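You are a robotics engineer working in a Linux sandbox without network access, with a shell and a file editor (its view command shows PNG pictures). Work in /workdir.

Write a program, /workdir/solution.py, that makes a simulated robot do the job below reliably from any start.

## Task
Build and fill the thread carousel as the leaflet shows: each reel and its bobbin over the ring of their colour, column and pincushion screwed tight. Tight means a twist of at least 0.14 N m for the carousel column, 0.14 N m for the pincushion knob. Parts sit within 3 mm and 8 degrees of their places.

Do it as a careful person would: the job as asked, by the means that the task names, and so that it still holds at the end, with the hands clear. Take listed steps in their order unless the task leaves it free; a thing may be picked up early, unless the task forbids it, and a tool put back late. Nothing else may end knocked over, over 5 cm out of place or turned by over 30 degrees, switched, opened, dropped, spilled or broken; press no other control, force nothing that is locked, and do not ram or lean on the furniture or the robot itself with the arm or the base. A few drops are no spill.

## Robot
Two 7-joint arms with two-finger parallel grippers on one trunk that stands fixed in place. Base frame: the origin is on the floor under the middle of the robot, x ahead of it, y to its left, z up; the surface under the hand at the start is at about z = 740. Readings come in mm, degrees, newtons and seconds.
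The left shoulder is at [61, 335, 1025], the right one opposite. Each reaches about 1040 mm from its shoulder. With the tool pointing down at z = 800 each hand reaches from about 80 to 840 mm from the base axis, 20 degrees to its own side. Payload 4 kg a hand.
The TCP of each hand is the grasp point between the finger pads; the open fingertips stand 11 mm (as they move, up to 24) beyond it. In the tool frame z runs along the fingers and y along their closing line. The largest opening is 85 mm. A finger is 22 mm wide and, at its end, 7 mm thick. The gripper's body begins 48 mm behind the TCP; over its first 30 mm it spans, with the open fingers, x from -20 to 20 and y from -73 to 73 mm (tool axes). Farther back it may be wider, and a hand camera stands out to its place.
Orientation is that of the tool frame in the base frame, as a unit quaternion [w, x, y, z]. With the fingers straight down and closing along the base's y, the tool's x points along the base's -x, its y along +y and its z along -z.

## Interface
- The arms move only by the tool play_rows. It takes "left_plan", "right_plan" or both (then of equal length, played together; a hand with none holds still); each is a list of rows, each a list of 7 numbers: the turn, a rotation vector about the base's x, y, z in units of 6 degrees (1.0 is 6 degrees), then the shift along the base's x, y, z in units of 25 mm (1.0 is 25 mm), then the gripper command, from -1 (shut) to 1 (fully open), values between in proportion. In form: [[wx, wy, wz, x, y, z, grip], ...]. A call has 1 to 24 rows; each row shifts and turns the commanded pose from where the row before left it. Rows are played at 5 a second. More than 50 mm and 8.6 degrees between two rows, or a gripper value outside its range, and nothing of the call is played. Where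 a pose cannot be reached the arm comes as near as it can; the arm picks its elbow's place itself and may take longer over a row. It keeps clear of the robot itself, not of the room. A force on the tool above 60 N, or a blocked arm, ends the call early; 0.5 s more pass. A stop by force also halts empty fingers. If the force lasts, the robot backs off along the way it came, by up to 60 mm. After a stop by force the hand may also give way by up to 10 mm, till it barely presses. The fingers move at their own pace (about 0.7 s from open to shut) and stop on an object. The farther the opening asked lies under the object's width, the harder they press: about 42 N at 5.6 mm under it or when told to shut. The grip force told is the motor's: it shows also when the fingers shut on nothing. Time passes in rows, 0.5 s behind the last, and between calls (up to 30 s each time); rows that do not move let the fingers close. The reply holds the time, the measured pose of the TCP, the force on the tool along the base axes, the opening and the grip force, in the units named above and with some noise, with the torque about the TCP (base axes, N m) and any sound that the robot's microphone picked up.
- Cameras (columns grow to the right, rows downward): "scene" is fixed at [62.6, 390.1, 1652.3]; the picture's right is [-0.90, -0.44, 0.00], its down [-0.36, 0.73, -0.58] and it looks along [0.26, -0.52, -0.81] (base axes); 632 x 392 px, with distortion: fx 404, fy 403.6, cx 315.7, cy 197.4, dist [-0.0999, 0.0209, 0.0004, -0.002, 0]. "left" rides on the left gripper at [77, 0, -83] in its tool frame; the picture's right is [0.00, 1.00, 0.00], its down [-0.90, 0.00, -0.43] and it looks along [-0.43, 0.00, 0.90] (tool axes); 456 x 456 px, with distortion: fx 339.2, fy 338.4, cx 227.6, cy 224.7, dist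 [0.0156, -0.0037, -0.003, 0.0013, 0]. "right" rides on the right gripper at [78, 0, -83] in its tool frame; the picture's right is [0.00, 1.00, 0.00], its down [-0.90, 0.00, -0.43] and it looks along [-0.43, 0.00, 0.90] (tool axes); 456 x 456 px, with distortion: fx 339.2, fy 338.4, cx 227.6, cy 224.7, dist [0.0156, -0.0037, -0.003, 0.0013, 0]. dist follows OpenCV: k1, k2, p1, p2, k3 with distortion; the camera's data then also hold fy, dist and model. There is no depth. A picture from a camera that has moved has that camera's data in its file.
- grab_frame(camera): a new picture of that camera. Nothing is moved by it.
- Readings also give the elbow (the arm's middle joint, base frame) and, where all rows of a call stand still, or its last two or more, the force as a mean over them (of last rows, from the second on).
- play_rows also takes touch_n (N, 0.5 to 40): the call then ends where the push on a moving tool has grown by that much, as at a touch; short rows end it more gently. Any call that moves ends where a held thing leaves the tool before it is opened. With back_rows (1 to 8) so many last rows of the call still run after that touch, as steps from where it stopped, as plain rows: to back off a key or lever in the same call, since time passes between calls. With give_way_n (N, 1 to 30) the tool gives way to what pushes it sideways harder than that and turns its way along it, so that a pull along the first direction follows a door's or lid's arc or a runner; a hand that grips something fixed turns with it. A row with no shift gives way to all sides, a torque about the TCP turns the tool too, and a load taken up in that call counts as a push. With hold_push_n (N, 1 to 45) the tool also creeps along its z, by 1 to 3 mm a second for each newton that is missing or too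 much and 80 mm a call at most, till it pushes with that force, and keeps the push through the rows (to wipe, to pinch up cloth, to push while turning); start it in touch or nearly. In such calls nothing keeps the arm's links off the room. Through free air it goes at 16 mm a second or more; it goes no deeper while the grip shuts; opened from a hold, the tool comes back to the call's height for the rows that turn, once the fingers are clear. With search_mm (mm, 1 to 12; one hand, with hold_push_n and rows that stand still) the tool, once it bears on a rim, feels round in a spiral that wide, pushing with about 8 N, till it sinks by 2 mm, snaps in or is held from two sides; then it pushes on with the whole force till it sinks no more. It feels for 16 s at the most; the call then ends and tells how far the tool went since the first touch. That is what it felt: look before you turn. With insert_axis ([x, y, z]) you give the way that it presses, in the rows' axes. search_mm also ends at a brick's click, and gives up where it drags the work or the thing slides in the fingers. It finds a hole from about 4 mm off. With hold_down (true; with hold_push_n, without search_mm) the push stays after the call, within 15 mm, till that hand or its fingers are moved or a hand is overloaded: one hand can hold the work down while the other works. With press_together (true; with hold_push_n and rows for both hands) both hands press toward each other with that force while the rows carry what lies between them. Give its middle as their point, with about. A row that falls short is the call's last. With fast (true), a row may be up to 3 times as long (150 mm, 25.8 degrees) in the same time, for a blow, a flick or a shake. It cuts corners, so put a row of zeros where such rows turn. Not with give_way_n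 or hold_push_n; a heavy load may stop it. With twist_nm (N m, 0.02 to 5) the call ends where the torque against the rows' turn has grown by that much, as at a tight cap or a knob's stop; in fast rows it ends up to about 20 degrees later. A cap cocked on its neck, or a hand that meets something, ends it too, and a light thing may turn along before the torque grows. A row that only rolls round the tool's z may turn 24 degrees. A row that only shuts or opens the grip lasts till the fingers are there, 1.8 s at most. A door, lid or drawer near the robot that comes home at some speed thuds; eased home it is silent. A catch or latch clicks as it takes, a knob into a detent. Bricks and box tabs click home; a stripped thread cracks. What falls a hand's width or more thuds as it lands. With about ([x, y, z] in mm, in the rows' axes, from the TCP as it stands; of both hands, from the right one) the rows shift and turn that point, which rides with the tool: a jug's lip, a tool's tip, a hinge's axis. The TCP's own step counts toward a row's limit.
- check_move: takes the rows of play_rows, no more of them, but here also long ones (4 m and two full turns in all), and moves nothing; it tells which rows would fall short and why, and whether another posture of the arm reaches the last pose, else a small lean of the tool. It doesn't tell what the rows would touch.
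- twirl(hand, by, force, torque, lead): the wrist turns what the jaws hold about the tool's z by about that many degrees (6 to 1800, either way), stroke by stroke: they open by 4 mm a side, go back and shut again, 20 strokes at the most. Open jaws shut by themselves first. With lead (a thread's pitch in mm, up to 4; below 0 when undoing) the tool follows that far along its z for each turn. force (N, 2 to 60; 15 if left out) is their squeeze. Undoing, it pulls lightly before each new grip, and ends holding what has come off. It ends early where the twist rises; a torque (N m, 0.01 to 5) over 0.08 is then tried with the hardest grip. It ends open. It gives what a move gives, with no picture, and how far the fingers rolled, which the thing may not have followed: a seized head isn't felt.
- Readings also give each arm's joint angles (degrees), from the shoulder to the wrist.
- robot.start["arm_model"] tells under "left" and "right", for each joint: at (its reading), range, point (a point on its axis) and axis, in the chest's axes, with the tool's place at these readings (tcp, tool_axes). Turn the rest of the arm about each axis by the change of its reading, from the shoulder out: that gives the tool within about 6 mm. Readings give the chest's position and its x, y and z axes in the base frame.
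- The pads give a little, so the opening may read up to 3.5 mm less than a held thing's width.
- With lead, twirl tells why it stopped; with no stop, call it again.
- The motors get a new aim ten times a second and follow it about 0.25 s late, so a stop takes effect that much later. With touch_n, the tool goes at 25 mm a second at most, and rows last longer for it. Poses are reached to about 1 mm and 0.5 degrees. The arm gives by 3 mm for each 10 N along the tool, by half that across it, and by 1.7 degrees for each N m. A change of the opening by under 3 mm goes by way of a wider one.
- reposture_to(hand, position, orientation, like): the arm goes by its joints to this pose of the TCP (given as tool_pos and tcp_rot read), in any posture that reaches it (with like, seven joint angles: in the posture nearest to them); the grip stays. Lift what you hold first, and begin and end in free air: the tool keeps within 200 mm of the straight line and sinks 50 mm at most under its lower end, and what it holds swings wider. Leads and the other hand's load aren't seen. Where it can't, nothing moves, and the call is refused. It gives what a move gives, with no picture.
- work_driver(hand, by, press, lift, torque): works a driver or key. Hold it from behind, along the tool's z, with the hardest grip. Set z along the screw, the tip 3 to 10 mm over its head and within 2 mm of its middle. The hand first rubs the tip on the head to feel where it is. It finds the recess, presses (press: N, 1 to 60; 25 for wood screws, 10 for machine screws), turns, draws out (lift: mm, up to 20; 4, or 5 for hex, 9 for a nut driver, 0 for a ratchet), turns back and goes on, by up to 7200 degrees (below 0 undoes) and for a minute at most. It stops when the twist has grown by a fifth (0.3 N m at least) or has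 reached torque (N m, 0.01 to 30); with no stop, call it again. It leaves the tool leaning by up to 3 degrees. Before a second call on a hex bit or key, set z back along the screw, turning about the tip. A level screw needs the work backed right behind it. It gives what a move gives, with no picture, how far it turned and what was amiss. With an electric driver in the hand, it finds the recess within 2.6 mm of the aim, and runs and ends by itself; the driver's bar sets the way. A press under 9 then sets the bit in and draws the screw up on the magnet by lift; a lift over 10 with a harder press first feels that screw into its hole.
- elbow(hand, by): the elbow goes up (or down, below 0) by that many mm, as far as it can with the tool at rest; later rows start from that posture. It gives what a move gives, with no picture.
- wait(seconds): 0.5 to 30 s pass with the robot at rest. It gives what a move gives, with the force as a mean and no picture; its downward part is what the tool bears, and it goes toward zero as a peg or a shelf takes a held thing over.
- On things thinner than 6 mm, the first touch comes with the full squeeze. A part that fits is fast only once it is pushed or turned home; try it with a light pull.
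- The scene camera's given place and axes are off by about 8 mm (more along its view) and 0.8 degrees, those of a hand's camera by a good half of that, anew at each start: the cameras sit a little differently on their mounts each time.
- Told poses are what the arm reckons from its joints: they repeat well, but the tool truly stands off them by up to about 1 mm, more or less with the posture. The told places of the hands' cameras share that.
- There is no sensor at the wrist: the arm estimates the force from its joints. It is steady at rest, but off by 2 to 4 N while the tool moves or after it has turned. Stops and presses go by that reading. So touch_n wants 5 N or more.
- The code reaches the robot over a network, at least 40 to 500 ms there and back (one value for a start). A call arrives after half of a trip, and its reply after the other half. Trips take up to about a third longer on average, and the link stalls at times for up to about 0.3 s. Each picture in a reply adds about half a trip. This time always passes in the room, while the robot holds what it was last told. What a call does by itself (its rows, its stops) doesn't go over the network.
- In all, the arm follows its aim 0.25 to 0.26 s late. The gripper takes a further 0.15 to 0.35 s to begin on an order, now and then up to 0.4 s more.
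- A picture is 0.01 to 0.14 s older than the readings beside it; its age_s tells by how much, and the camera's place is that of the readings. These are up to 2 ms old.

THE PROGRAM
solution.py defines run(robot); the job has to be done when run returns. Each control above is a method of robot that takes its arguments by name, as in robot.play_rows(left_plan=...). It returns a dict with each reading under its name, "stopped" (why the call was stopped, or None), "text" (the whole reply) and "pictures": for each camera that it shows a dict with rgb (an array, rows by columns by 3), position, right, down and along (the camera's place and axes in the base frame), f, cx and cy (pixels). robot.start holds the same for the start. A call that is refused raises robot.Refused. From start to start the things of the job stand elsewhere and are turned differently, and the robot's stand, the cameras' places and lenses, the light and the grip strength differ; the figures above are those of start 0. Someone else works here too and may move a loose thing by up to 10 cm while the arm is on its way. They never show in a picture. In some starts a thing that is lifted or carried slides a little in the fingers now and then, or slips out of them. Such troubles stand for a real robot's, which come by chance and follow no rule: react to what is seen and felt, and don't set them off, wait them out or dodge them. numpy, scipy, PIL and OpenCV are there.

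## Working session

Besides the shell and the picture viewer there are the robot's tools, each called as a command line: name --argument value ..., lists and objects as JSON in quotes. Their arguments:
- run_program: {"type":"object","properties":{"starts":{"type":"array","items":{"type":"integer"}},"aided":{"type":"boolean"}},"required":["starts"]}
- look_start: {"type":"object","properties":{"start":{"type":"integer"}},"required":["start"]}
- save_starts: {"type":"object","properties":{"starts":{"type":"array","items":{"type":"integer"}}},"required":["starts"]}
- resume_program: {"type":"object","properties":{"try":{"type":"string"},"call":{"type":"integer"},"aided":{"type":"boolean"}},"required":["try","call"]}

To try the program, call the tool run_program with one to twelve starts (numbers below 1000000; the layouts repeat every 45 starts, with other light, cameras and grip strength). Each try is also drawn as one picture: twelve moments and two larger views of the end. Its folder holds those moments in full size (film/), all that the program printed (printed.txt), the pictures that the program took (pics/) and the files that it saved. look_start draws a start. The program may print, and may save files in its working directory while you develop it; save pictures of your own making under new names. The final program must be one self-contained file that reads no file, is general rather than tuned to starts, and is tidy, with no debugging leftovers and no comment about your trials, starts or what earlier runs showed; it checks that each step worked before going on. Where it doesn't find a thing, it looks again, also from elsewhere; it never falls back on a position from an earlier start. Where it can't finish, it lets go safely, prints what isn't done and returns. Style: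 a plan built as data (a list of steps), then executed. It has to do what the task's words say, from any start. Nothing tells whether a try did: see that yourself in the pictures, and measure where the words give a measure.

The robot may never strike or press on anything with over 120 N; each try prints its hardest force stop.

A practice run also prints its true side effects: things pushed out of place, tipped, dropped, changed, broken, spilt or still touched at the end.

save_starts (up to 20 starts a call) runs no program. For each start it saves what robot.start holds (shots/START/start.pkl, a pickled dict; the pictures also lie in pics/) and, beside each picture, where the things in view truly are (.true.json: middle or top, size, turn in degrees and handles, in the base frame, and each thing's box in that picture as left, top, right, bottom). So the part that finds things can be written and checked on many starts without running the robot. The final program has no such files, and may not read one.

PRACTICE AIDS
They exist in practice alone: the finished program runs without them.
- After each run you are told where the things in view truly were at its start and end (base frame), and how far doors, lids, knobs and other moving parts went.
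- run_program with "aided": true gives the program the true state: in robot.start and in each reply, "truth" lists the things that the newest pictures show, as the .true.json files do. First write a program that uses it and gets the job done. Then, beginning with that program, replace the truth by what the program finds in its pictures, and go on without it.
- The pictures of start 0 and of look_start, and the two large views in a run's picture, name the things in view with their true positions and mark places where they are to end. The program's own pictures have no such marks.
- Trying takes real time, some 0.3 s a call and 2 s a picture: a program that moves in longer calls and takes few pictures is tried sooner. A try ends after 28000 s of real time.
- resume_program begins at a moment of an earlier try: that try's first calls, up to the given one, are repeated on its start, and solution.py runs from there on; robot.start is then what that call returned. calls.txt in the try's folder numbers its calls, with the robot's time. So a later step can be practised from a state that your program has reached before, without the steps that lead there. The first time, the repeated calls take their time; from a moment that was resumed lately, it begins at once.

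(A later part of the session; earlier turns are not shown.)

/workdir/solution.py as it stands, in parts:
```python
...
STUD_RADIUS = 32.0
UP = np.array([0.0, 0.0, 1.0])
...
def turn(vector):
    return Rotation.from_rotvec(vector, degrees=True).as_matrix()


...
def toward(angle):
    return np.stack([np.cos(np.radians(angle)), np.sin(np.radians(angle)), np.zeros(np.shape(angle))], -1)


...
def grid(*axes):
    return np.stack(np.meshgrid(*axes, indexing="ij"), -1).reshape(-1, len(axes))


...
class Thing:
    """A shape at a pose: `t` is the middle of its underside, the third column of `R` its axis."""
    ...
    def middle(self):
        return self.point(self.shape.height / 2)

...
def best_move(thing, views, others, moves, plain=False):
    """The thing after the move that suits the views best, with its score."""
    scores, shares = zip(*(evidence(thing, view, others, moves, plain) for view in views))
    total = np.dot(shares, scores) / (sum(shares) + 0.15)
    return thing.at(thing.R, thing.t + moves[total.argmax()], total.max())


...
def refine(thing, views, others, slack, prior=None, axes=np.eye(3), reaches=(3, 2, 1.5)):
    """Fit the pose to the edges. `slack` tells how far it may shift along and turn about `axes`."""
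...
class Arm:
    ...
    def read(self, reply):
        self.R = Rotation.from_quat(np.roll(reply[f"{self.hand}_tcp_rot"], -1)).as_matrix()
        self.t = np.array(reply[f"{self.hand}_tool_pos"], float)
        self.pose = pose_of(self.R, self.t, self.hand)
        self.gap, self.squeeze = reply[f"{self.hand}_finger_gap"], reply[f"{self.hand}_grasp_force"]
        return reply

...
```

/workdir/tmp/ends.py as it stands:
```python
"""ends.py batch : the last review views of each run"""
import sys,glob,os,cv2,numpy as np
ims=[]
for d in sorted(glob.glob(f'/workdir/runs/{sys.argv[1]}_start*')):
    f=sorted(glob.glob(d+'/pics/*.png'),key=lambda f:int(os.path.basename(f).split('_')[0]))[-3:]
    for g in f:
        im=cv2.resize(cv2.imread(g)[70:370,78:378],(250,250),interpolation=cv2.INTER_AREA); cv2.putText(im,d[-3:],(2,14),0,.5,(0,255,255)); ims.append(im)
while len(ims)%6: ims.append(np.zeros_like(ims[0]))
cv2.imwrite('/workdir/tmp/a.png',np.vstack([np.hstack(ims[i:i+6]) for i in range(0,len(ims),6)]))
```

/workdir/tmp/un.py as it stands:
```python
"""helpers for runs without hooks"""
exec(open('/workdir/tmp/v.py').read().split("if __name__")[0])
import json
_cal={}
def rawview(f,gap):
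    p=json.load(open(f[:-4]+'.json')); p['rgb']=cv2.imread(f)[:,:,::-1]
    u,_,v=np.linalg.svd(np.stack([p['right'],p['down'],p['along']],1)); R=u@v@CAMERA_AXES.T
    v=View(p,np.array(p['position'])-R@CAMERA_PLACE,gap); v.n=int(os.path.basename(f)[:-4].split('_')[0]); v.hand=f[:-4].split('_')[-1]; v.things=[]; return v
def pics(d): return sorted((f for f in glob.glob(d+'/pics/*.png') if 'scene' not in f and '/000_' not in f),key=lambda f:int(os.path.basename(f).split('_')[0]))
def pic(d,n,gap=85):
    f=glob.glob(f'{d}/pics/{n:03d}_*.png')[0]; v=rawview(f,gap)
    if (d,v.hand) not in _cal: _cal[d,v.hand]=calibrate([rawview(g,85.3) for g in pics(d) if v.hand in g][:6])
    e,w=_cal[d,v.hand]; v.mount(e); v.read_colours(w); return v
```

View /workdir/tmp/a.png

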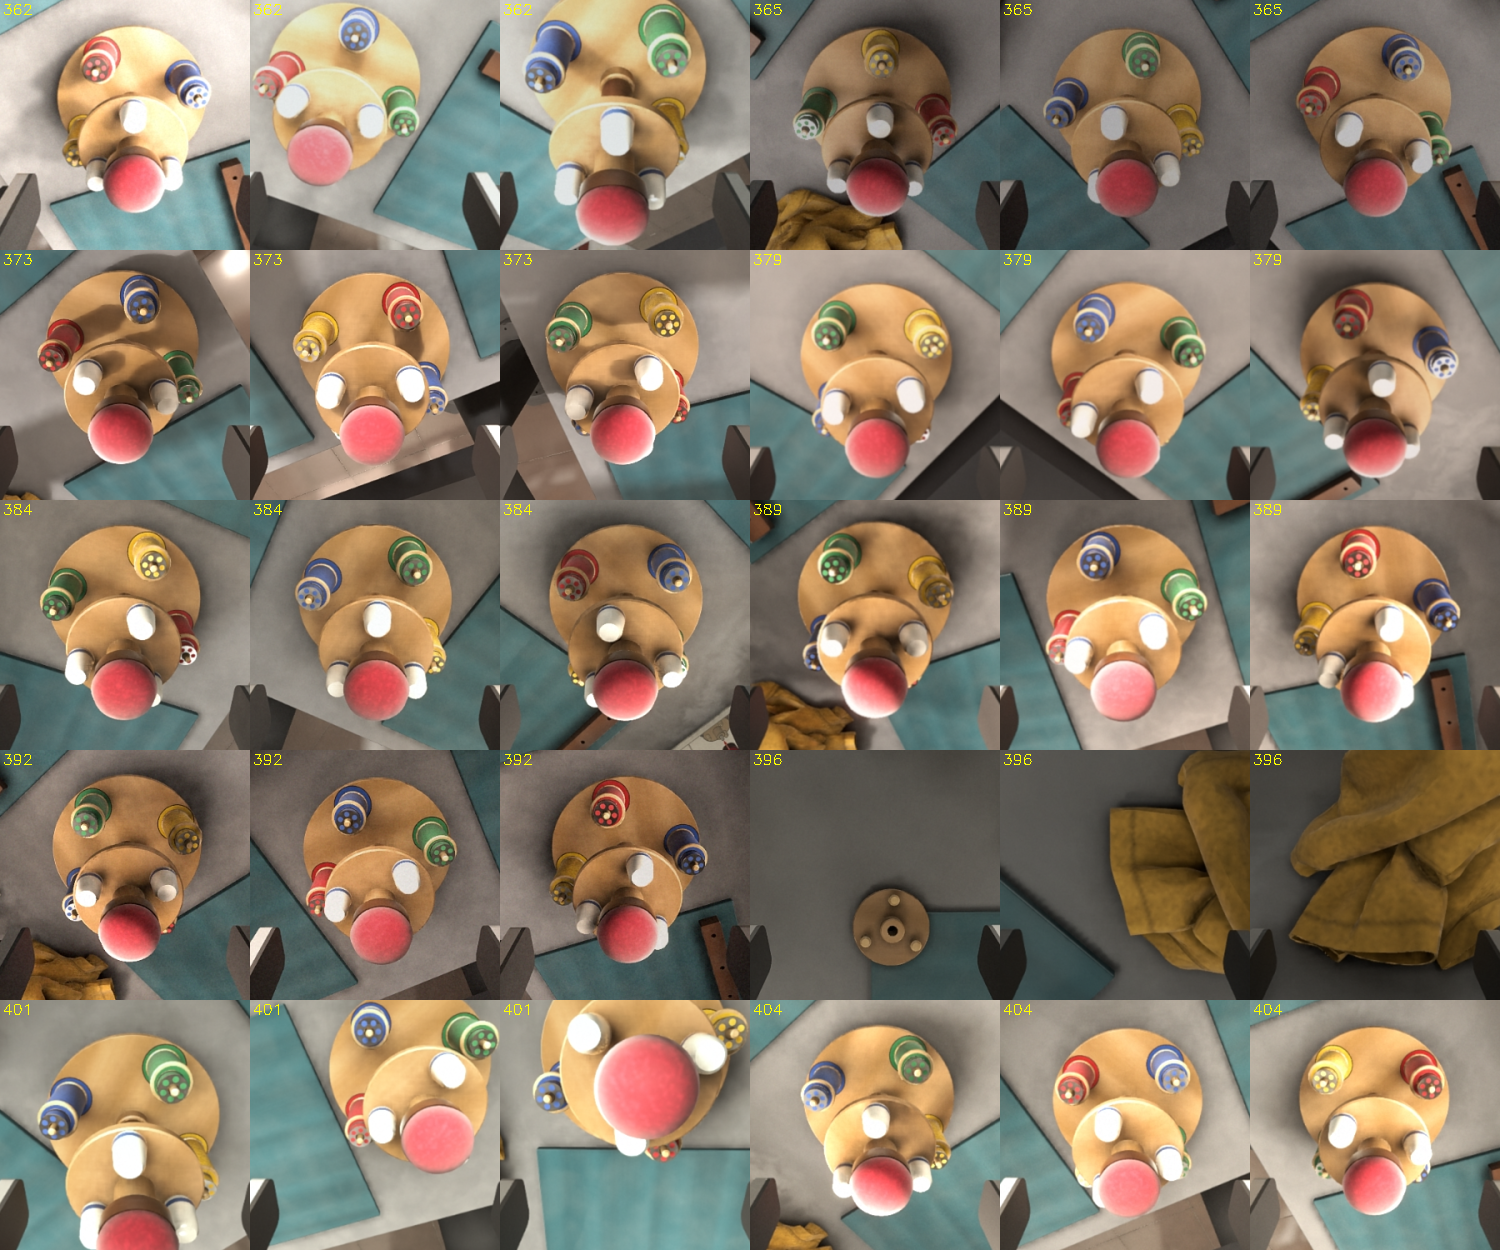

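run_program --starts '[450,457,461,466,472,476,479,483,489,492]'

```text
start 450: the program ran to its end; ended at 1515 s after 678 calls; force stops 0; side effects: none; picture: runs/031_start450/film.png
truly, at the start (base frame, mm): carousel foot middle [404.0, -57.0, 774.0], turned -179.0 degrees; nylon bearing washer middle [245.0, -86.0, 742.0], turned 61.0 degrees; large carousel tier middle [291.0, 152.0, 764.0], turned 22.0 degrees; small carousel tier middle [523.0, 255.0, 765.0], turned 169.0 degrees; wooden reel peg middle [509.0, -233.0, 791.0], turned -90.0 degrees; cotton reel middle [327.0, -501.0, 767.0], turned -86.0 degrees; steel bobbin middle [477.0, -320.0, 755.0], turned 92.0 degrees; wooden reel peg middle [509.0, -293.0, 791.0], turned -90.0 degrees; cotton reel middle [294.0, -226.0, 776.0], turned 126.0 degrees; steel bobbin middle [474.0, -373.0, 755.0], turned -62.0 degrees; wooden reel peg middle [509.0, -353.0, 791.0], turned -90.0 degrees; cotton reel middle [228.0, -459.0, 767.0], turned 48.0 degrees; steel bobbin middle [571.0, 3.0, 746.0], turned -107.0 degrees; wooden reel peg middle [509.0, -413.0, 791.0], turned -90.0 degrees; cotton reel middle [443.0, -172.0, 767.0], turned 51.0 degrees; steel bobbin middle [470.0, -241.0, 755.0], turned -88.0 degrees
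truly, at the end (base frame, mm): carousel foot middle [404.0, -60.0, 774.0], turned -177.0 degrees; large carousel tier middle [405.0, -60.0, 780.0], turned 28.0 degrees; small carousel tier middle [405.0, -60.0, 886.0], turned 140.0 degrees; wooden reel peg middle [460.0, -31.0, 810.0], turned -71.0 degrees; cotton reel middle [350.0, -88.0, 806.0], turned 37.0 degrees; steel bobbin middle [349.0, -89.0, 839.0], turned 99.0 degrees; wooden reel peg middle [377.0, -5.0, 810.0], turned -49.0 degrees; cotton reel middle [434.0, -115.0, 806.0], turned 113.0 degrees; steel bobbin middle [435.0, -114.0, 839.0], turned -75.0 degrees; wooden reel peg middle [350.0, -89.0, 810.0], turned -80.0 degrees; cotton reel middle [460.0, -31.0, 806.0], turned 82.0 degrees; steel bobbin middle [460.0, -32.0, 839.0], turned -107.0 degrees; wooden reel peg middle [434.0, -114.0, 810.0], turned -78.0 degrees; cotton reel middle [377.0, -5.0, 806.0], turned 41.0 degrees; steel bobbin middle [377.0, -5.0, 839.0], turned -37.0 degrees; china thimble middle [425.0, -36.0, 891.0], turned -58.0 degrees
third thimble: the right hand did not get where it should
third thimble: the third thimble has slid in the fingers
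third thimble: the third thimble has slid in the fingers
The carousel is built and filled.

start 457: the program ran to its end; ended at 1523 s after 617 calls; force stops 0; side effects: none; picture: runs/031_start457/film.png
truly, at the start (base frame, mm): carousel foot middle [478.0, 25.0, 774.0], turned -88.0 degrees; nylon bearing washer middle [641.0, -228.0, 742.0], turned -21.0 degrees; large carousel tier middle [362.0, 320.0, 764.0], turned 68.0 degrees; small carousel tier middle [539.0, 395.0, 765.0], turned -20.0 degrees; wooden reel peg middle [559.0, -133.0, 791.0], turned -90.0 degrees; cotton reel middle [407.0, -235.0, 776.0], turned -177.0 degrees; steel bobbin middle [521.0, -138.0, 755.0], turned -24.0 degrees; wooden reel peg middle [559.0, -193.0, 791.0], turned -90.0 degrees; cotton reel middle [627.0, 36.0, 767.0], turned -121.0 degrees; steel bobbin middle [363.0, -82.0, 750.0], turned 177.0 degrees; wooden reel peg middle [559.0, -253.0, 791.0], turned -90.0 degrees; cotton reel middle [355.0, -40.0, 767.0], turned 50.0 degrees; steel bobbin middle [366.0, -317.0, 755.0], turned -138.0 degrees; wooden reel peg middle [559.0, -313.0, 791.0], turned -90.0 degrees; cotton reel middle [337.0, -394.0, 767.0], turned -6.0 degrees; steel bobbin middle [275.0, -158.0, 746.0], turned -68.0 degrees
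truly, at the end (base frame, mm): carousel foot middle [479.0, 24.0, 774.0], turned -88.0 degrees; large carousel tier middle [478.0, 24.0, 780.0], turned 71.0 degrees; small carousel tier middle [479.0, 24.0, 886.0], turned -49.0 degrees; wooden reel peg middle [498.0, 83.0, 810.0], turned -91.0 degrees; cotton reel middle [459.0, -35.0, 806.0], turned 137.0 degrees; steel bobbin middle [459.0, -34.0, 839.0], turned -24.0 degrees; wooden reel peg middle [419.0, 44.0, 810.0], turned -88.0 degrees; cotton reel middle [536.0, 4.0, 806.0], turned -90.0 degrees; steel bobbin middle [536.0, 4.0, 839.0], turned -152.0 degrees; cotton reel middle [498.0, 82.0, 806.0], turned 52.0 degrees; steel bobbin middle [498.0, 83.0, 839.0], turned -136.0 degrees; wooden reel peg middle [536.0, 4.0, 810.0], turned -89.0 degrees; cotton reel middle [420.0, 44.0, 806.0], turned 26.0 degrees; steel bobbin middle [419.0, 44.0, 839.0], turned -66.0 degrees; china thimble middle [454.0, 3.0, 891.0], turned -36.0 degrees; china thimble middle [472.0, 56.0, 891.0], turned 2.0 degrees
second thimble: the fingers missed the thimble
second thimble: the thimble is not where it was
The carousel is built and filled.

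start 461: the program ran to its end; ended at 1365 s after 613 calls; force stops 0; side effects: none; picture: runs/031_start461/film.png
truly, at the start (base frame, mm): carousel foot middle [413.0, 29.0, 774.0], turned -95.0 degrees; nylon bearing washer middle [360.0, -135.0, 751.0], turned 104.0 degrees; large carousel tier middle [296.0, 337.0, 764.0], turned 133.0 degrees; small carousel tier middle [478.0, 420.0, 762.0], turned 172.0 degrees; wooden reel peg middle [509.0, -133.0, 791.0], turned -90.0 degrees; cotton reel middle [252.0, -1.0, 767.0], turned 94.0 degrees; steel bobbin middle [389.0, -227.0, 755.0], turned 96.0 degrees; wooden reel peg middle [509.0, -193.0, 791.0], turned -90.0 degrees; cotton reel middle [265.0, 158.0, 776.0], turned 75.0 degrees; steel bobbin middle [366.0, -355.0, 751.0], turned -149.0 degrees; wooden reel peg middle [509.0, -253.0, 791.0], turned -90.0 degrees; cotton reel middle [229.0, -312.0, 767.0], turned 19.0 degrees; steel bobbin middle [232.0, 84.0, 746.0], turned 71.0 degrees; wooden reel peg middle [509.0, -313.0, 791.0], turned -90.0 degrees; cotton reel middle [468.0, -61.0, 755.0], turned -177.0 degrees; steel bobbin middle [225.0, -256.0, 746.0], turned 52.0 degrees
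truly, at the end (base frame, mm): carousel foot middle [414.0, 29.0, 774.0], turned -96.0 degrees; large carousel tier middle [414.0, 29.0, 780.0], turned 135.0 degrees; small carousel tier middle [414.0, 29.0, 886.0], turned 134.0 degrees; wooden reel peg middle [370.0, 73.0, 810.0], turned -69.0 degrees; cotton reel middle [456.0, -15.0, 806.0], turned 51.0 degrees; steel bobbin middle [456.0, -14.0, 839.0], turned 124.0 degrees; cotton reel middle [457.0, 72.0, 806.0], turned 122.0 degrees; steel bobbin middle [458.0, 71.0, 839.0], turned -23.0 degrees; wooden reel peg middle [457.0, -15.0, 810.0], turned -90.0 degrees; cotton reel middle [370.0, 73.0, 806.0], turned 7.0 degrees; steel bobbin middle [370.0, 72.0, 839.0], turned 72.0 degrees; wooden reel peg middle [458.0, 72.0, 810.0], turned -89.0 degrees; cotton reel middle [369.0, -15.0, 806.0], turned -33.0 degrees; steel bobbin middle [369.0, -14.0, 839.0], turned 82.0 degrees; china thimble middle [422.0, -2.0, 891.0], turned -139.0 degrees; china thimble middle [384.0, 37.0, 891.0], turned -88.0 degrees
first thimble: the first thimble has slid in the fingers
The carousel is built and filled.

start 466: the program ran to its end; ended at 1333 s after 601 calls; force stops 0; side effects: none; picture: runs/031_start466/film.png
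truly, at the start (base frame, mm): carousel foot middle [438.0, 40.0, 774.0], turned 93.0 degrees; nylon bearing washer middle [240.0, -345.0, 749.0], turned -88.0 degrees; large carousel tier middle [316.0, 355.0, 764.0], turned 140.0 degrees; small carousel tier middle [256.0, 146.0, 765.0], turned -40.0 degrees; wooden reel peg middle [509.0, -133.0, 791.0], turned -90.0 degrees; cotton reel middle [276.0, -269.0, 776.0], turned 178.0 degrees; steel bobbin middle [302.0, -387.0, 746.0], turned -135.0 degrees; wooden reel peg middle [509.0, -193.0, 791.0], turned -90.0 degrees; cotton reel middle [603.0, 15.0, 767.0], turned -47.0 degrees; steel bobbin middle [395.0, -355.0, 751.0], turned -131.0 degrees; wooden reel peg middle [509.0, -253.0, 791.0], turned -90.0 degrees; cotton reel middle [434.0, -227.0, 776.0], turned 52.0 degrees; steel bobbin middle [216.0, -274.0, 746.0], turned -63.0 degrees; wooden reel peg middle [509.0, -313.0, 791.0], turned -90.0 degrees; cotton reel middle [362.0, -439.0, 767.0], turned -85.0 degrees; steel bobbin middle [575.0, -271.0, 746.0], turned 110.0 degrees
truly, at the end (base frame, mm): large carousel tier middle [437.0, 40.0, 780.0], turned 141.0 degrees; small carousel tier middle [437.0, 40.0, 886.0], turned -96.0 degrees; wooden reel peg middle [388.0, 78.0, 810.0], turned -52.0 degrees; cotton reel middle [485.0, 0.0, 806.0], turned 178.0 degrees; steel bobbin middle [486.0, 1.0, 839.0], turned -136.0 degrees; cotton reel middle [475.0, 87.0, 806.0], turned -152.0 degrees; steel bobbin middle [475.0, 88.0, 839.0], turned 11.0 degrees; wooden reel peg middle [485.0, 1.0, 810.0], turned -90.0 degrees; cotton reel middle [387.0, 78.0, 806.0], turned 83.0 degrees; steel bobbin middle [388.0, 78.0, 839.0], turned -64.0 degrees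; wooden reel peg middle [475.0, 88.0, 810.0], turned -93.0 degrees; china thimble middle [455.0, 65.0, 891.0], turned -62.0 degrees; china thimble middle [451.0, 10.0, 891.0], turned 48.0 degrees; china thimble middle [406.0, 43.0, 891.0], turned 3.0 degrees; pincushion knob middle [437.0, 40.0, 919.0], turned 76.0 degrees; black bobbin basket middle [422.0, -656.0, 747.0], turned -90.0 degrees
The carousel is built and filled.

start 472: the program ran to its end; ended at 1457 s after 589 calls; force stops 0; side effects: none; picture: runs/031_start472/film.png
truly, at the start (base frame, mm): carousel foot middle [449.0, 127.0, 774.0], turned 174.0 degrees; nylon bearing washer middle [729.0, -256.0, 742.0], turned 97.0 degrees; large carousel tier middle [448.0, 398.0, 764.0], turned -28.0 degrees; small carousel tier middle [657.0, 499.0, 764.0], turned 64.0 degrees; wooden reel peg middle [659.0, -33.0, 791.0], turned -90.0 degrees; cotton reel middle [634.0, 46.0, 755.0], turned -2.0 degrees; steel bobbin middle [364.0, -114.0, 746.0], turned -91.0 degrees; wooden reel peg middle [659.0, -93.0, 791.0], turned -90.0 degrees; cotton reel middle [580.0, -158.0, 776.0], turned -34.0 degrees; steel bobbin middle [649.0, -329.0, 746.0], turned -126.0 degrees; wooden reel peg middle [659.0, -153.0, 791.0], turned -90.0 degrees; cotton reel middle [570.0, -3.0, 776.0], turned -20.0 degrees; steel bobbin middle [442.0, 249.0, 755.0], turned -18.0 degrees; wooden reel peg middle [659.0, -213.0, 791.0], turned -90.0 degrees; cotton reel middle [692.0, 115.0, 767.0], turned -150.0 degrees; steel bobbin middle [368.0, -39.0, 746.0], turned 34.0 degrees
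truly, at the end (base frame, mm): carousel foot middle [449.0, 127.0, 774.0], turned 174.0 degrees; large carousel tier middle [449.0, 127.0, 780.0], turned -22.0 degrees; small carousel tier middle [449.0, 127.0, 886.0], turned -22.0 degrees; wooden reel peg middle [507.0, 104.0, 810.0], turned -128.0 degrees; cotton reel middle [392.0, 150.0, 806.0], turned -9.0 degrees; steel bobbin middle [392.0, 149.0, 839.0], turned -90.0 degrees; wooden reel peg middle [472.0, 185.0, 810.0], turned -87.0 degrees; cotton reel middle [426.0, 71.0, 806.0], turned -62.0 degrees; steel bobbin middle [427.0, 71.0, 839.0], turned -127.0 degrees; wooden reel peg middle [392.0, 150.0, 810.0], turned -86.0 degrees; cotton reel middle [508.0, 104.0, 806.0], turned -62.0 degrees; steel bobbin middle [508.0, 104.0, 839.0], turned -16.0 degrees; cotton reel middle [473.0, 185.0, 806.0], turned -162.0 degrees; steel bobbin middle [472.0, 185.0, 839.0], turned 35.0 degrees; china thimble middle [481.0, 132.0, 891.0], turned 51.0 degrees; china thimble middle [428.0, 153.0, 891.0], turned 62.0 degrees
The carousel is built and filled.

start 476: the program ran to its end; ended at 1709 s after 681 calls; force stops 0; side effects: none; picture: runs/031_start476/film.png
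truly, at the start (base frame, mm): carousel foot middle [551.0, 169.0, 774.0], turned -94.0 degrees; nylon bearing washer middle [564.0, -13.0, 751.0], turned 169.0 degrees; large carousel tier middle [413.0, 427.0, 764.0], turned -8.0 degrees; small carousel tier middle [604.0, 523.0, 765.0], turned -19.0 degrees; wooden reel peg middle [609.0, 17.0, 791.0], turned -90.0 degrees; cotton reel middle [644.0, -174.0, 776.0], turned -155.0 degrees; steel bobbin middle [708.0, 152.0, 746.0], turned -38.0 degrees; wooden reel peg middle [609.0, -43.0, 791.0], turned -90.0 degrees; cotton reel middle [422.0, 169.0, 767.0], turned -164.0 degrees; steel bobbin middle [469.0, 59.0, 751.0], turned -128.0 degrees; wooden reel peg middle [609.0, -103.0, 791.0], turned -90.0 degrees; steel bobbin middle [458.0, -303.0, 746.0], turned -70.0 degrees; wooden reel peg middle [609.0, -163.0, 791.0], turned -90.0 degrees; cotton reel middle [526.0, -282.0, 767.0], turned 4.0 degrees; steel bobbin middle [428.0, 100.0, 746.0], turned -3.0 degrees; china thimble middle [373.0, 92.0, 752.0], turned -153.0 degrees
truly, at the end (base frame, mm): carousel foot middle [551.0, 169.0, 774.0], turned -95.0 degrees; large carousel tier middle [551.0, 170.0, 780.0], turned -9.0 degrees; small carousel tier middle [551.0, 169.0, 886.0], turned -11.0 degrees; wooden reel peg middle [612.0, 160.0, 810.0], turned -84.0 degrees; cotton reel middle [490.0, 181.0, 806.0], turned -171.0 degrees; steel bobbin middle [491.0, 181.0, 839.0], turned 172.0 degrees; wooden reel peg middle [562.0, 231.0, 810.0], turned -54.0 degrees; cotton reel middle [541.0, 109.0, 806.0], turned -166.0 degrees; steel bobbin middle [542.0, 109.0, 839.0], turned -91.0 degrees; wooden reel peg middle [490.0, 180.0, 810.0], turned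 -112.0 degrees; cotton reel middle [612.0, 159.0, 806.0], turned 54.0 degrees; steel bobbin middle [613.0, 160.0, 839.0], turned -18.0 degrees; cotton reel middle [562.0, 231.0, 806.0], turned -152.0 degrees; steel bobbin middle [563.0, 231.0, 839.0], turned 29.0 degrees; china thimble middle [544.0, 138.0, 891.0], turned 100.0 degrees; china thimble middle [527.0, 190.0, 891.0], turned -92.0 degrees
blue reel: the blue reel slipped out of the fingers
green bobbin: the green bobbin slipped out of the fingers
red bobbin: the red bobbin slipped out of the fingers
The carousel is built and filled.

start 479: the program ran to its end; ended at 1557 s after 617 calls; force stops 0; side effects: none; picture: runs/031_start479/film.png
truly, at the start (base frame, mm): carousel foot middle [598.0, 106.0, 774.0], turned -87.0 degrees; nylon bearing washer middle [373.0, -119.0, 742.0], turned -70.0 degrees; large carousel tier middle [464.0, 392.0, 764.0], turned -92.0 degrees; small carousel tier middle [686.0, 470.0, 764.0], turned 125.0 degrees; wooden reel peg middle [659.0, -33.0, 791.0], turned -90.0 degrees; cotton reel middle [694.0, -238.0, 776.0], turned 8.0 degrees; steel bobbin middle [470.0, 108.0, 746.0], turned -124.0 degrees; wooden reel peg middle [659.0, -93.0, 791.0], turned -90.0 degrees; cotton reel middle [429.0, -53.0, 776.0], turned 85.0 degrees; steel bobbin middle [440.0, 9.0, 751.0], turned -113.0 degrees; wooden reel peg middle [659.0, -153.0, 791.0], turned -90.0 degrees; cotton reel middle [479.0, -285.0, 767.0], turned 69.0 degrees; steel bobbin middle [574.0, -144.0, 755.0], turned 40.0 degrees; wooden reel peg middle [659.0, -213.0, 791.0], turned -90.0 degrees; cotton reel middle [379.0, 39.0, 767.0], turned 150.0 degrees; steel bobbin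 middle [420.0, -102.0, 755.0], turned 166.0 degrees
truly, at the end (base frame, mm): carousel foot middle [598.0, 107.0, 774.0], turned -92.0 degrees; large carousel tier middle [599.0, 107.0, 780.0], turned -95.0 degrees; small carousel tier middle [598.0, 107.0, 886.0], turned 146.0 degrees; cotton reel middle [604.0, 168.0, 806.0], turned -10.0 degrees; steel bobbin middle [605.0, 168.0, 839.0], turned -114.0 degrees; wooden reel peg middle [660.0, 101.0, 810.0], turned -50.0 degrees; cotton reel middle [537.0, 112.0, 806.0], turned 111.0 degrees; steel bobbin middle [536.0, 113.0, 839.0], turned -143.0 degrees; wooden reel peg middle [604.0, 168.0, 810.0], turned -7.0 degrees; cotton reel middle [592.0, 45.0, 806.0], turned 62.0 degrees; wooden reel peg middle [537.0, 113.0, 810.0], turned -99.0 degrees; cotton reel middle [660.0, 101.0, 806.0], turned 175.0 degrees; steel bobbin middle [661.0, 101.0, 839.0], turned -172.0 degrees; china thimble middle [616.0, 134.0, 891.0], turned -10.0 degrees; china thimble middle [566.0, 109.0, 891.0], turned 164.0 degrees; china thimble middle [613.0, 78.0, 891.0], turned 119.0 degrees
first thimble: the thimble is not where it was
The carousel is built and filled.

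start 483: the program ran to its end; ended at 1304 s after 571 calls; force stops 0; side effects: none; picture: runs/031_start483/film.png
truly, at the start (base frame, mm): carousel foot middle [499.0, 15.0, 774.0], turned 102.0 degrees; nylon bearing washer middle [288.0, -62.0, 742.0], turned -13.0 degrees; large carousel tier middle [381.0, 305.0, 764.0], turned -138.0 degrees; small carousel tier middle [598.0, 413.0, 762.0], turned 54.0 degrees; wooden reel peg middle [559.0, -133.0, 791.0], turned -90.0 degrees; cotton reel middle [427.0, -144.0, 776.0], turned -98.0 degrees; steel bobbin middle [551.0, -409.0, 746.0], turned 168.0 degrees; wooden reel peg middle [559.0, -193.0, 791.0], turned -90.0 degrees; cotton reel middle [629.0, -134.0, 755.0], turned 91.0 degrees; steel bobbin middle [350.0, -340.0, 755.0], turned -91.0 degrees; wooden reel peg middle [559.0, -253.0, 791.0], turned -90.0 degrees; cotton reel middle [362.0, -275.0, 776.0], turned 66.0 degrees; steel bobbin middle [337.0, -21.0, 746.0], turned -119.0 degrees; wooden reel peg middle [559.0, -313.0, 791.0], turned -90.0 degrees; cotton reel middle [404.0, -429.0, 767.0], turned -82.0 degrees; steel bobbin middle [631.0, -245.0, 746.0], turned -155.0 degrees
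truly, at the end (base frame, mm): carousel foot middle [499.0, 15.0, 774.0], turned 99.0 degrees; large carousel tier middle [499.0, 14.0, 780.0], turned -140.0 degrees; small carousel tier middle [498.0, 15.0, 886.0], turned -20.0 degrees; cotton reel middle [545.0, 54.0, 806.0], turned -130.0 degrees; steel bobbin middle [546.0, 53.0, 839.0], turned 167.0 degrees; wooden reel peg middle [539.0, -33.0, 810.0], turned -94.0 degrees; cotton reel middle [458.0, 62.0, 806.0], turned -178.0 degrees; steel bobbin middle [459.0, 62.0, 839.0], turned -91.0 degrees; wooden reel peg middle [546.0, 54.0, 810.0], turned -92.0 degrees; cotton reel middle [452.0, -26.0, 806.0], turned 81.0 degrees; steel bobbin middle [451.0, -26.0, 839.0], turned -120.0 degrees; wooden reel peg middle [459.0, 62.0, 810.0], turned -92.0 degrees; cotton reel middle [539.0, -32.0, 806.0], turned -82.0 degrees; steel bobbin middle [538.0, -32.0, 839.0], turned -157.0 degrees; china thimble middle [477.0, 40.0, 891.0], turned 105.0 degrees; china thimble middle [530.0, 21.0, 891.0], turned 113.0 degrees
first thimble: the thimble is not where it was
The carousel is built and filled.

start 489: the program ran to its end; ended at 1342 s after 599 calls; force stops 0; side effects: none; picture: runs/031_start489/film.png
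truly, at the start (base frame, mm): carousel foot middle [491.0, -70.0, 774.0], turned -13.0 degrees; nylon bearing washer middle [326.0, -499.0, 742.0], turned 41.0 degrees; large carousel tier middle [351.0, 225.0, 764.0], turned -48.0 degrees; small carousel tier middle [622.0, 288.0, 761.0], turned -162.0 degrees; wooden reel peg middle [559.0, -233.0, 791.0], turned -90.0 degrees; cotton reel middle [393.0, -300.0, 776.0], turned 105.0 degrees; steel bobbin middle [622.0, -364.0, 746.0], turned -154.0 degrees; wooden reel peg middle [559.0, -293.0, 791.0], turned -90.0 degrees; cotton reel middle [312.0, -155.0, 755.0], turned 4.0 degrees; steel bobbin middle [507.0, -489.0, 746.0], turned -42.0 degrees; wooden reel peg middle [559.0, -353.0, 791.0], turned -90.0 degrees; cotton reel middle [620.0, -464.0, 767.0], turned -59.0 degrees; steel bobbin middle [286.0, -169.0, 746.0], turned 67.0 degrees; wooden reel peg middle [559.0, -413.0, 791.0], turned -90.0 degrees; cotton reel middle [511.0, -549.0, 767.0], turned 96.0 degrees; steel bobbin middle [476.0, -290.0, 755.0], turned 9.0 degrees
truly, at the end (base frame, mm): carousel foot middle [491.0, -71.0, 774.0], turned -13.0 degrees; large carousel tier middle [491.0, -71.0, 780.0], turned -45.0 degrees; small carousel tier middle [491.0, -70.0, 886.0], turned -165.0 degrees; wooden reel peg middle [535.0, -114.0, 810.0], turned -60.0 degrees; cotton reel middle [448.0, -26.0, 806.0], turned 136.0 degrees; steel bobbin middle [449.0, -26.0, 839.0], turned -154.0 degrees; wooden reel peg middle [536.0, -27.0, 810.0], turned -89.0 degrees; cotton reel middle [448.0, -115.0, 806.0], turned -78.0 degrees; steel bobbin middle [448.0, -114.0, 839.0], turned -42.0 degrees; wooden reel peg middle [448.0, -26.0, 810.0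], turned -90.0 degrees; cotton reel middle [536.0, -114.0, 806.0], turned -90.0 degrees; steel bobbin middle [536.0, -114.0, 839.0], turned 67.0 degrees; cotton reel middle [536.0, -27.0, 806.0], turned 155.0 degrees; steel bobbin middle [537.0, -27.0, 839.0], turned 7.0 degrees; china thimble middle [522.0, -78.0, 891.0], turned 63.0 degrees; china thimble middle [468.0, -93.0, 891.0], turned -102.0 degrees
washer: the washer slipped out of the fingers
The carousel is built and filled.

start 492: the program ran to its end; ended at 1274 s after 584 calls; force stops 0; side effects: none; picture: runs/031_start492/film.png
truly, at the start (base frame, mm): carousel foot middle [448.0, -97.0, 774.0], turned -81.0 degrees; nylon bearing washer middle [342.0, -289.0, 751.0], turned -172.0 degrees; large carousel tier middle [356.0, 129.0, 764.0], turned -99.0 degrees; small carousel tier middle [583.0, 224.0, 765.0], turned -76.0 degrees; wooden reel peg middle [559.0, -233.0, 791.0], turned -90.0 degrees; cotton reel middle [302.0, -149.0, 767.0], turned -40.0 degrees; steel bobbin middle [648.0, -234.0, 746.0], turned 67.0 degrees; wooden reel peg middle [559.0, -293.0, 791.0], turned -90.0 degrees; cotton reel middle [577.0, -161.0, 767.0], turned 8.0 degrees; steel bobbin middle [257.0, -263.0, 746.0], turned -121.0 degrees; wooden reel peg middle [559.0, -353.0, 791.0], turned -90.0 degrees; cotton reel middle [356.0, -222.0, 776.0], turned -65.0 degrees; steel bobbin middle [594.0, -423.0, 755.0], turned -127.0 degrees; wooden reel peg middle [559.0, -413.0, 791.0], turned -90.0 degrees; cotton reel middle [541.0, -480.0, 767.0], turned -19.0 degrees; steel bobbin middle [288.0, -367.0, 750.0], turned 45.0 degrees
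truly, at the end (base frame, mm): carousel foot middle [448.0, -97.0, 774.0], turned -81.0 degrees; large carousel tier middle [449.0, -97.0, 780.0], turned -99.0 degrees; small carousel tier middle [448.0, -97.0, 886.0], turned -98.0 degrees; wooden reel peg middle [439.0, -158.0, 810.0], turned -84.0 degrees; cotton reel middle [460.0, -36.0, 806.0], turned -39.0 degrees; steel bobbin middle [460.0, -36.0, 839.0], turned 129.0 degrees; wooden reel peg middle [510.0, -107.0, 810.0], turned -89.0 degrees; cotton reel middle [388.0, -87.0, 806.0], turned 21.0 degrees; steel bobbin middle [389.0, -87.0, 839.0], turned -106.0 degrees; cotton reel middle [440.0, -159.0, 806.0], turned -49.0 degrees; steel bobbin middle [440.0, -158.0, 839.0], turned -96.0 degrees; wooden reel peg middle [388.0, -87.0, 810.0], turned -85.0 degrees; cotton reel middle [511.0, -107.0, 806.0], turned 72.0 degrees; steel bobbin middle [511.0, -106.0, 839.0], turned 72.0 degrees; china thimble middle [417.0, -92.0, 891.0], turned -45.0 degrees; china thimble middle [468.0, -72.0, 891.0], turned 100.0 degrees
The carousel is built and filled.
```

```bash
cd /workdir; cp solution.py tmp/solution_031.py; python3 tmp/ends.py 031; cmp solution.py runs/031_start450/solution.py && echo same; cat > tmp/t56.py <<'EOF'
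exec(open('/workdir/tmp/un.py').read())
C={450:(405,-60,140),457:(479,24,-49),461:(414,29,134),466:(437,40,-96),472:(449,127,-22),476:(551,169,-11),479:(598,107,146),483:(498,15,-20),489:(491,-70,-165),492:(448,-97,-98)}
for s in map(int,sys.argv[1:]):
    d=f'runs/031_start{s}'; x,y,a=C[s]; V=[pic(d,int(os.path.basename(f).split('_')[0])) for f in pics(d)[-3:]]
    tier=Thing('small tier',None,turn(a*UP),np.array([x,y,869.7])); out=[]
    knob=Thing('knob',None,np.eye(3),tier.t+33*UP)
    k=refine(best_move(knob,V,(),grid([0],[0],np.arange(-3,12,.5))),V,(),(1,1,3,1,1,5)); out.append('knob z %.1f'%k.middle[2])
    for j in range(3):
        t=Thing('thimble',None,np.eye(3),tier.t+STUD_RADIUS*toward(a+120*j)+8*UP)
        m=refine(best_move(t,V,[knob],grid(np.arange(-3,4),np.arange(-3,4),np.arange(-3,16))),V,[knob],(2,2,3,2,2,5)); out.append('thimble off %s s%.2f'%(m.t-t.t,m.score))
    print(s,' | '.join(out),flush=True)
EOF
(python3 tmp/t56.py 450 457 461 466 472 & python3 tmp/t56.py 476 479 483 489 492; wait); for s in 450 457 461 466 472 476 479 483 489 492; do echo -n "$s: "; awk '$4=="twirl"{printf "%d ", $2-p} {p=$2}' runs/031_start$s/calls.txt; echo; done
```

```text
same
450 knob z 921.5 | thimble off [ 2.2 -2.9 11.1] s0.05 | thimble off [-3.6 -0.8 -1.4] s0.17 | thimble off [-3.2  2.9 14.9] s0.11
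476 knob z 921.0 | thimble off [ 2.7  2.  -3.1] s0.10 | thimble off [-3.5  3.6  7.1] s0.11 | thimble off [ 0.9 -0.2 -0.7] s0.12
457 knob z 922.1 | thimble off [ 1.7  3.1 15.2] s0.05 | thimble off [ 2.8  3.4 -3.6] s0.03 | thimble off [-3.6  3.2  1.3] s0.06
479 knob z 920.9 | thimble off [-2.3 -2.2 -3.1] s0.22 | thimble off [ 3.4 -1.1 -1.4] s0.12 | thimble off [ 3.2  3.5 10.8] s0.16
461 knob z 920.5 | thimble off [-1.2 -2.7 -2.5] s0.26 | thimble off [ 2.3 -3.1 -2.7] s0.13 | thimble off [2.4 2.8 0.9] s0.19
483 knob z 921.6 | thimble off [-0.3  0.3 -2.7] s0.12 | thimble off [-3.4 -3.6  6.2] s0.09 | thimble off [ 3.5 -3.8 -3.1] s0.19
466 knob z 920.6 | thimble off [ 3.5 -2.9  1.3] s0.22 | thimble off [ 2.1 -1.   9.9] s0.17 | thimble off [-2.6 -0.3 -3.1] s0.17
489 knob z 921.2 | thimble off [-1.9  1.1 14.6] s0.16 | thimble off [ 0.7  2.7 -4.4] s0.14 | thimble off [-3.8  3.4  0.6] s0.22
472 knob z 920.8 | thimble off [ 3.7 -0.9 -3. ] s0.08 | thimble off [-2.8  3.3  5.6] s0.11 | thimble off [ 3.4 -3.8 -1.1] s0.12
492 knob z 921.4 | thimble off [ 4.4 -1.9 -2.4] s0.07 | thimble off [ 4.  -0.7 -3.2] s0.12 | thimble off [ 2.3  3.  -1.8] s0.06
450: 62 54 13 69 64 55 13 
457: 63 54 12 66 63 56 12 
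461: 61 66 13 63 61 69 12 
466: 63 55 12 66 61 56 13 
472: 61 64 12 66 62 55 12 
476: 61 65 12 64 62 67 12 
479: 60 66 12 63 61 68 14 
483: 60 66 13 65 63 56 12 
489: 63 66 12 65 62 57 13 
492: 62 54 12 68 63 67 12 
```

View /workdir/tmp/a.png

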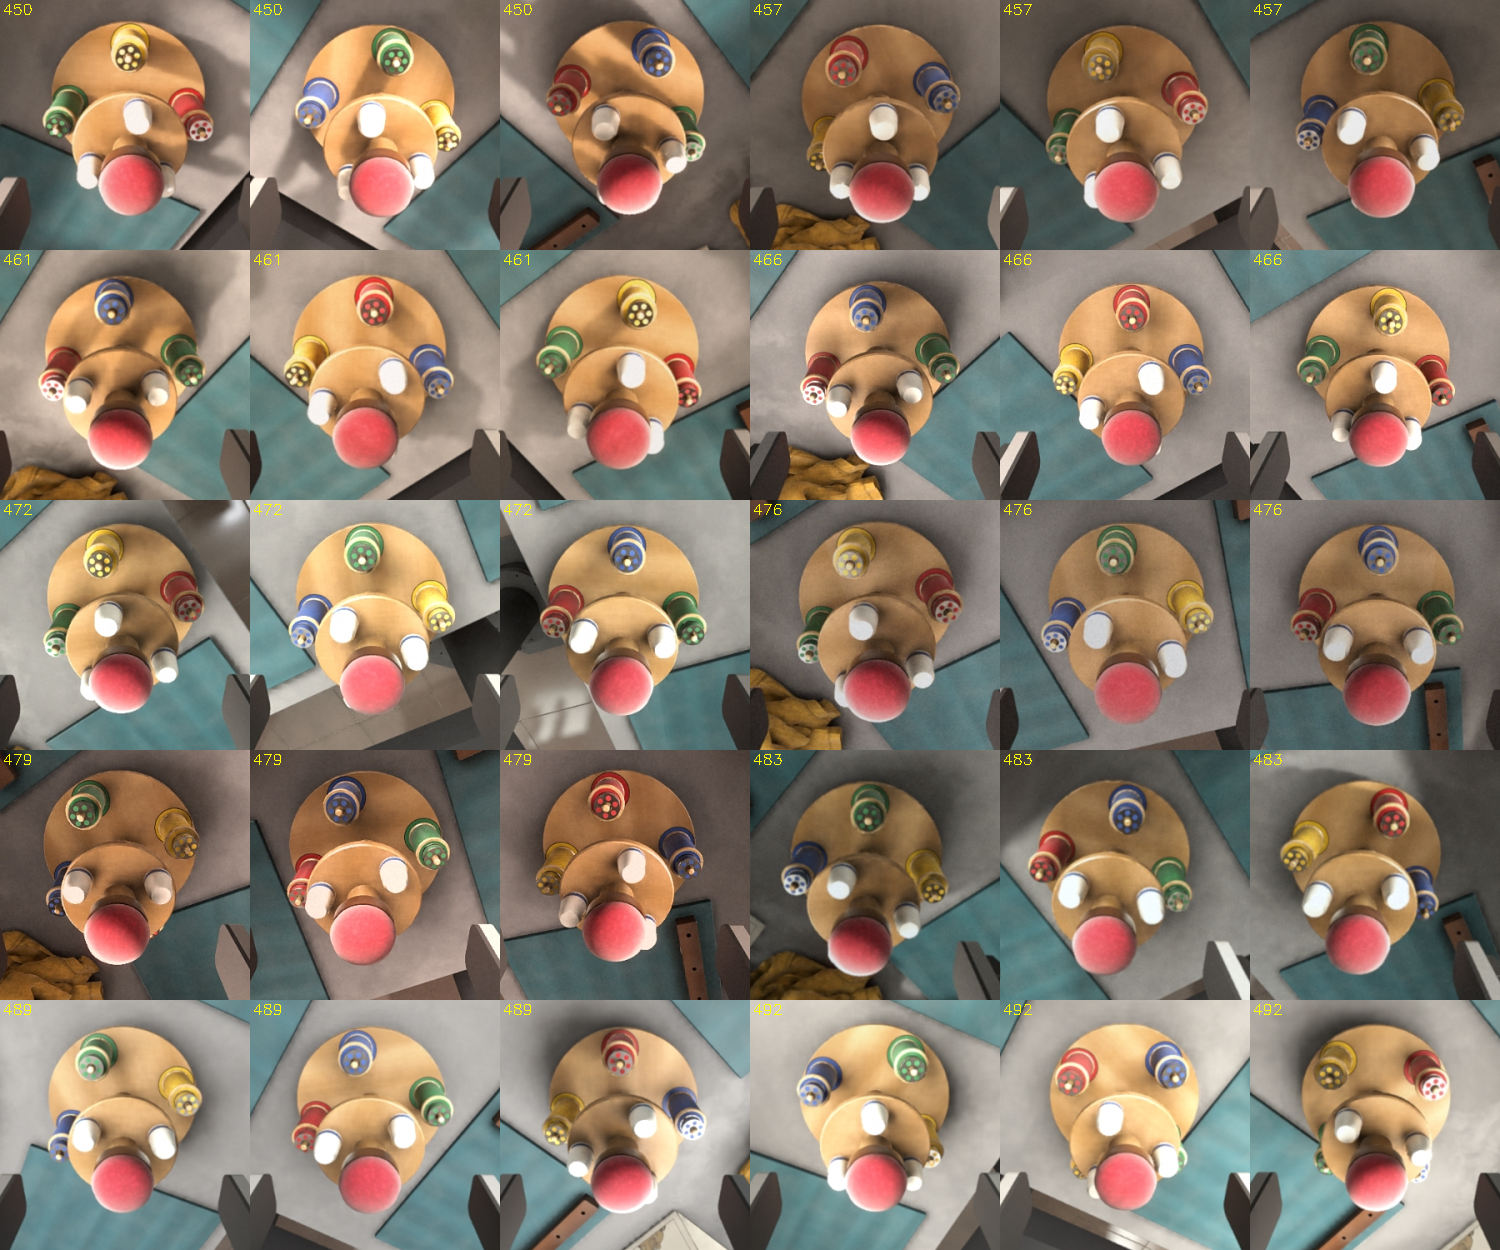

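```bash
cd /workdir; sed -i 's/toward(a+120\*j)/toward(a+30+120*j)/' tmp/t56.py; (python3 tmp/t56.py 450 457 461 466 472 & python3 tmp/t56.py 476 479 483 489 492; wait); cmp solution.py runs/031_start492/solution.py && echo "solution.py is the tested build"; grep -c -E "hooks|pickle|truth|open\(" solution.py; head -22 solution.py
```

```text
450 knob z 921.5 | thimble off [ 1.7 -1.5  2.1] s0.88 | thimble off [-0.1 -0.2  2. ] s0.91 | thimble off [-0.1 -0.6  2.1] s0.85
476 knob z 921.0 | thimble off [-1.2  0.2  1.3] s0.94 | thimble off [-0.9 -0.4  1. ] s0.96 | thimble off [-1.7  0.6  1.3] s1.01
457 knob z 922.1 | thimble off [-1.4  2.2  1.7] s0.99 | thimble off [-1.2  1.6  1.8] s1.03 | thimble off [-2.1  2.8  1.9] s0.96
479 knob z 920.9 | thimble off [-0.1  0.9  1.5] s0.86 | thimble off [1.2 0.6 1.5] s0.97 | thimble off [0.2 1.1 1.6] s0.95
461 knob z 920.5 | thimble off [ 1.4 -1.8  0.7] s0.82 | thimble off [ 1.1 -0.7  1.1] s0.86 | thimble off [ 0.5 -0.2  1. ] s0.90
483 knob z 921.6 | thimble off [-1.2  0.7  2.3] s0.96 | thimble off [-1.6  0.3  2.1] s0.96 | thimble off [-1.2 -0.4  2. ] s1.06
466 knob z 920.6 | thimble off [-1.6 -0.2  1.2] s0.86 | thimble off [-2.5 -1.   1.3] s0.88 | thimble off [-0.   0.1  0.9] s0.74
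489 knob z 921.2 | thimble off [-0.2 -1.   1.5] s0.86 | thimble off [ 0.2 -0.2  1.7] s0.84 | thimble off [-0.9  0.3  1.8] s0.97
472 knob z 920.8 | thimble off [ 1.7 -0.   1.3] s0.84 | thimble off [0.4 0.3 1.2] s1.00 | thimble off [2.  0.2 1.1] s1.03
492 knob z 921.4 | thimble off [1.2 2.  2.2] s0.90 | thimble off [0.9 0.3 2. ] s0.76 | thimble off [1.2 0.5 1.8] s0.84
solution.py is the tested build
0
"""Build and fill the thread carousel. Lengths are in mm, angles in degrees, forces in N."""
import contextlib
import copy
import functools
import itertools
from collections import namedtuple

import cv2
import numpy as np
from scipy.spatial.distance import cdist
from scipy.spatial.transform import Rotation

TABLE = 740.0
MAT = 9.0
COLOURS = ("green", "blue", "red", "yellow")  # the rings, anticlockwise from above
RING_RADIUS = 62.0
STUD_RADIUS = 32.0
UP = np.array([0.0, 0.0, 1.0])


class Mishap(Exception):
    """Something did not go as planned."""
```

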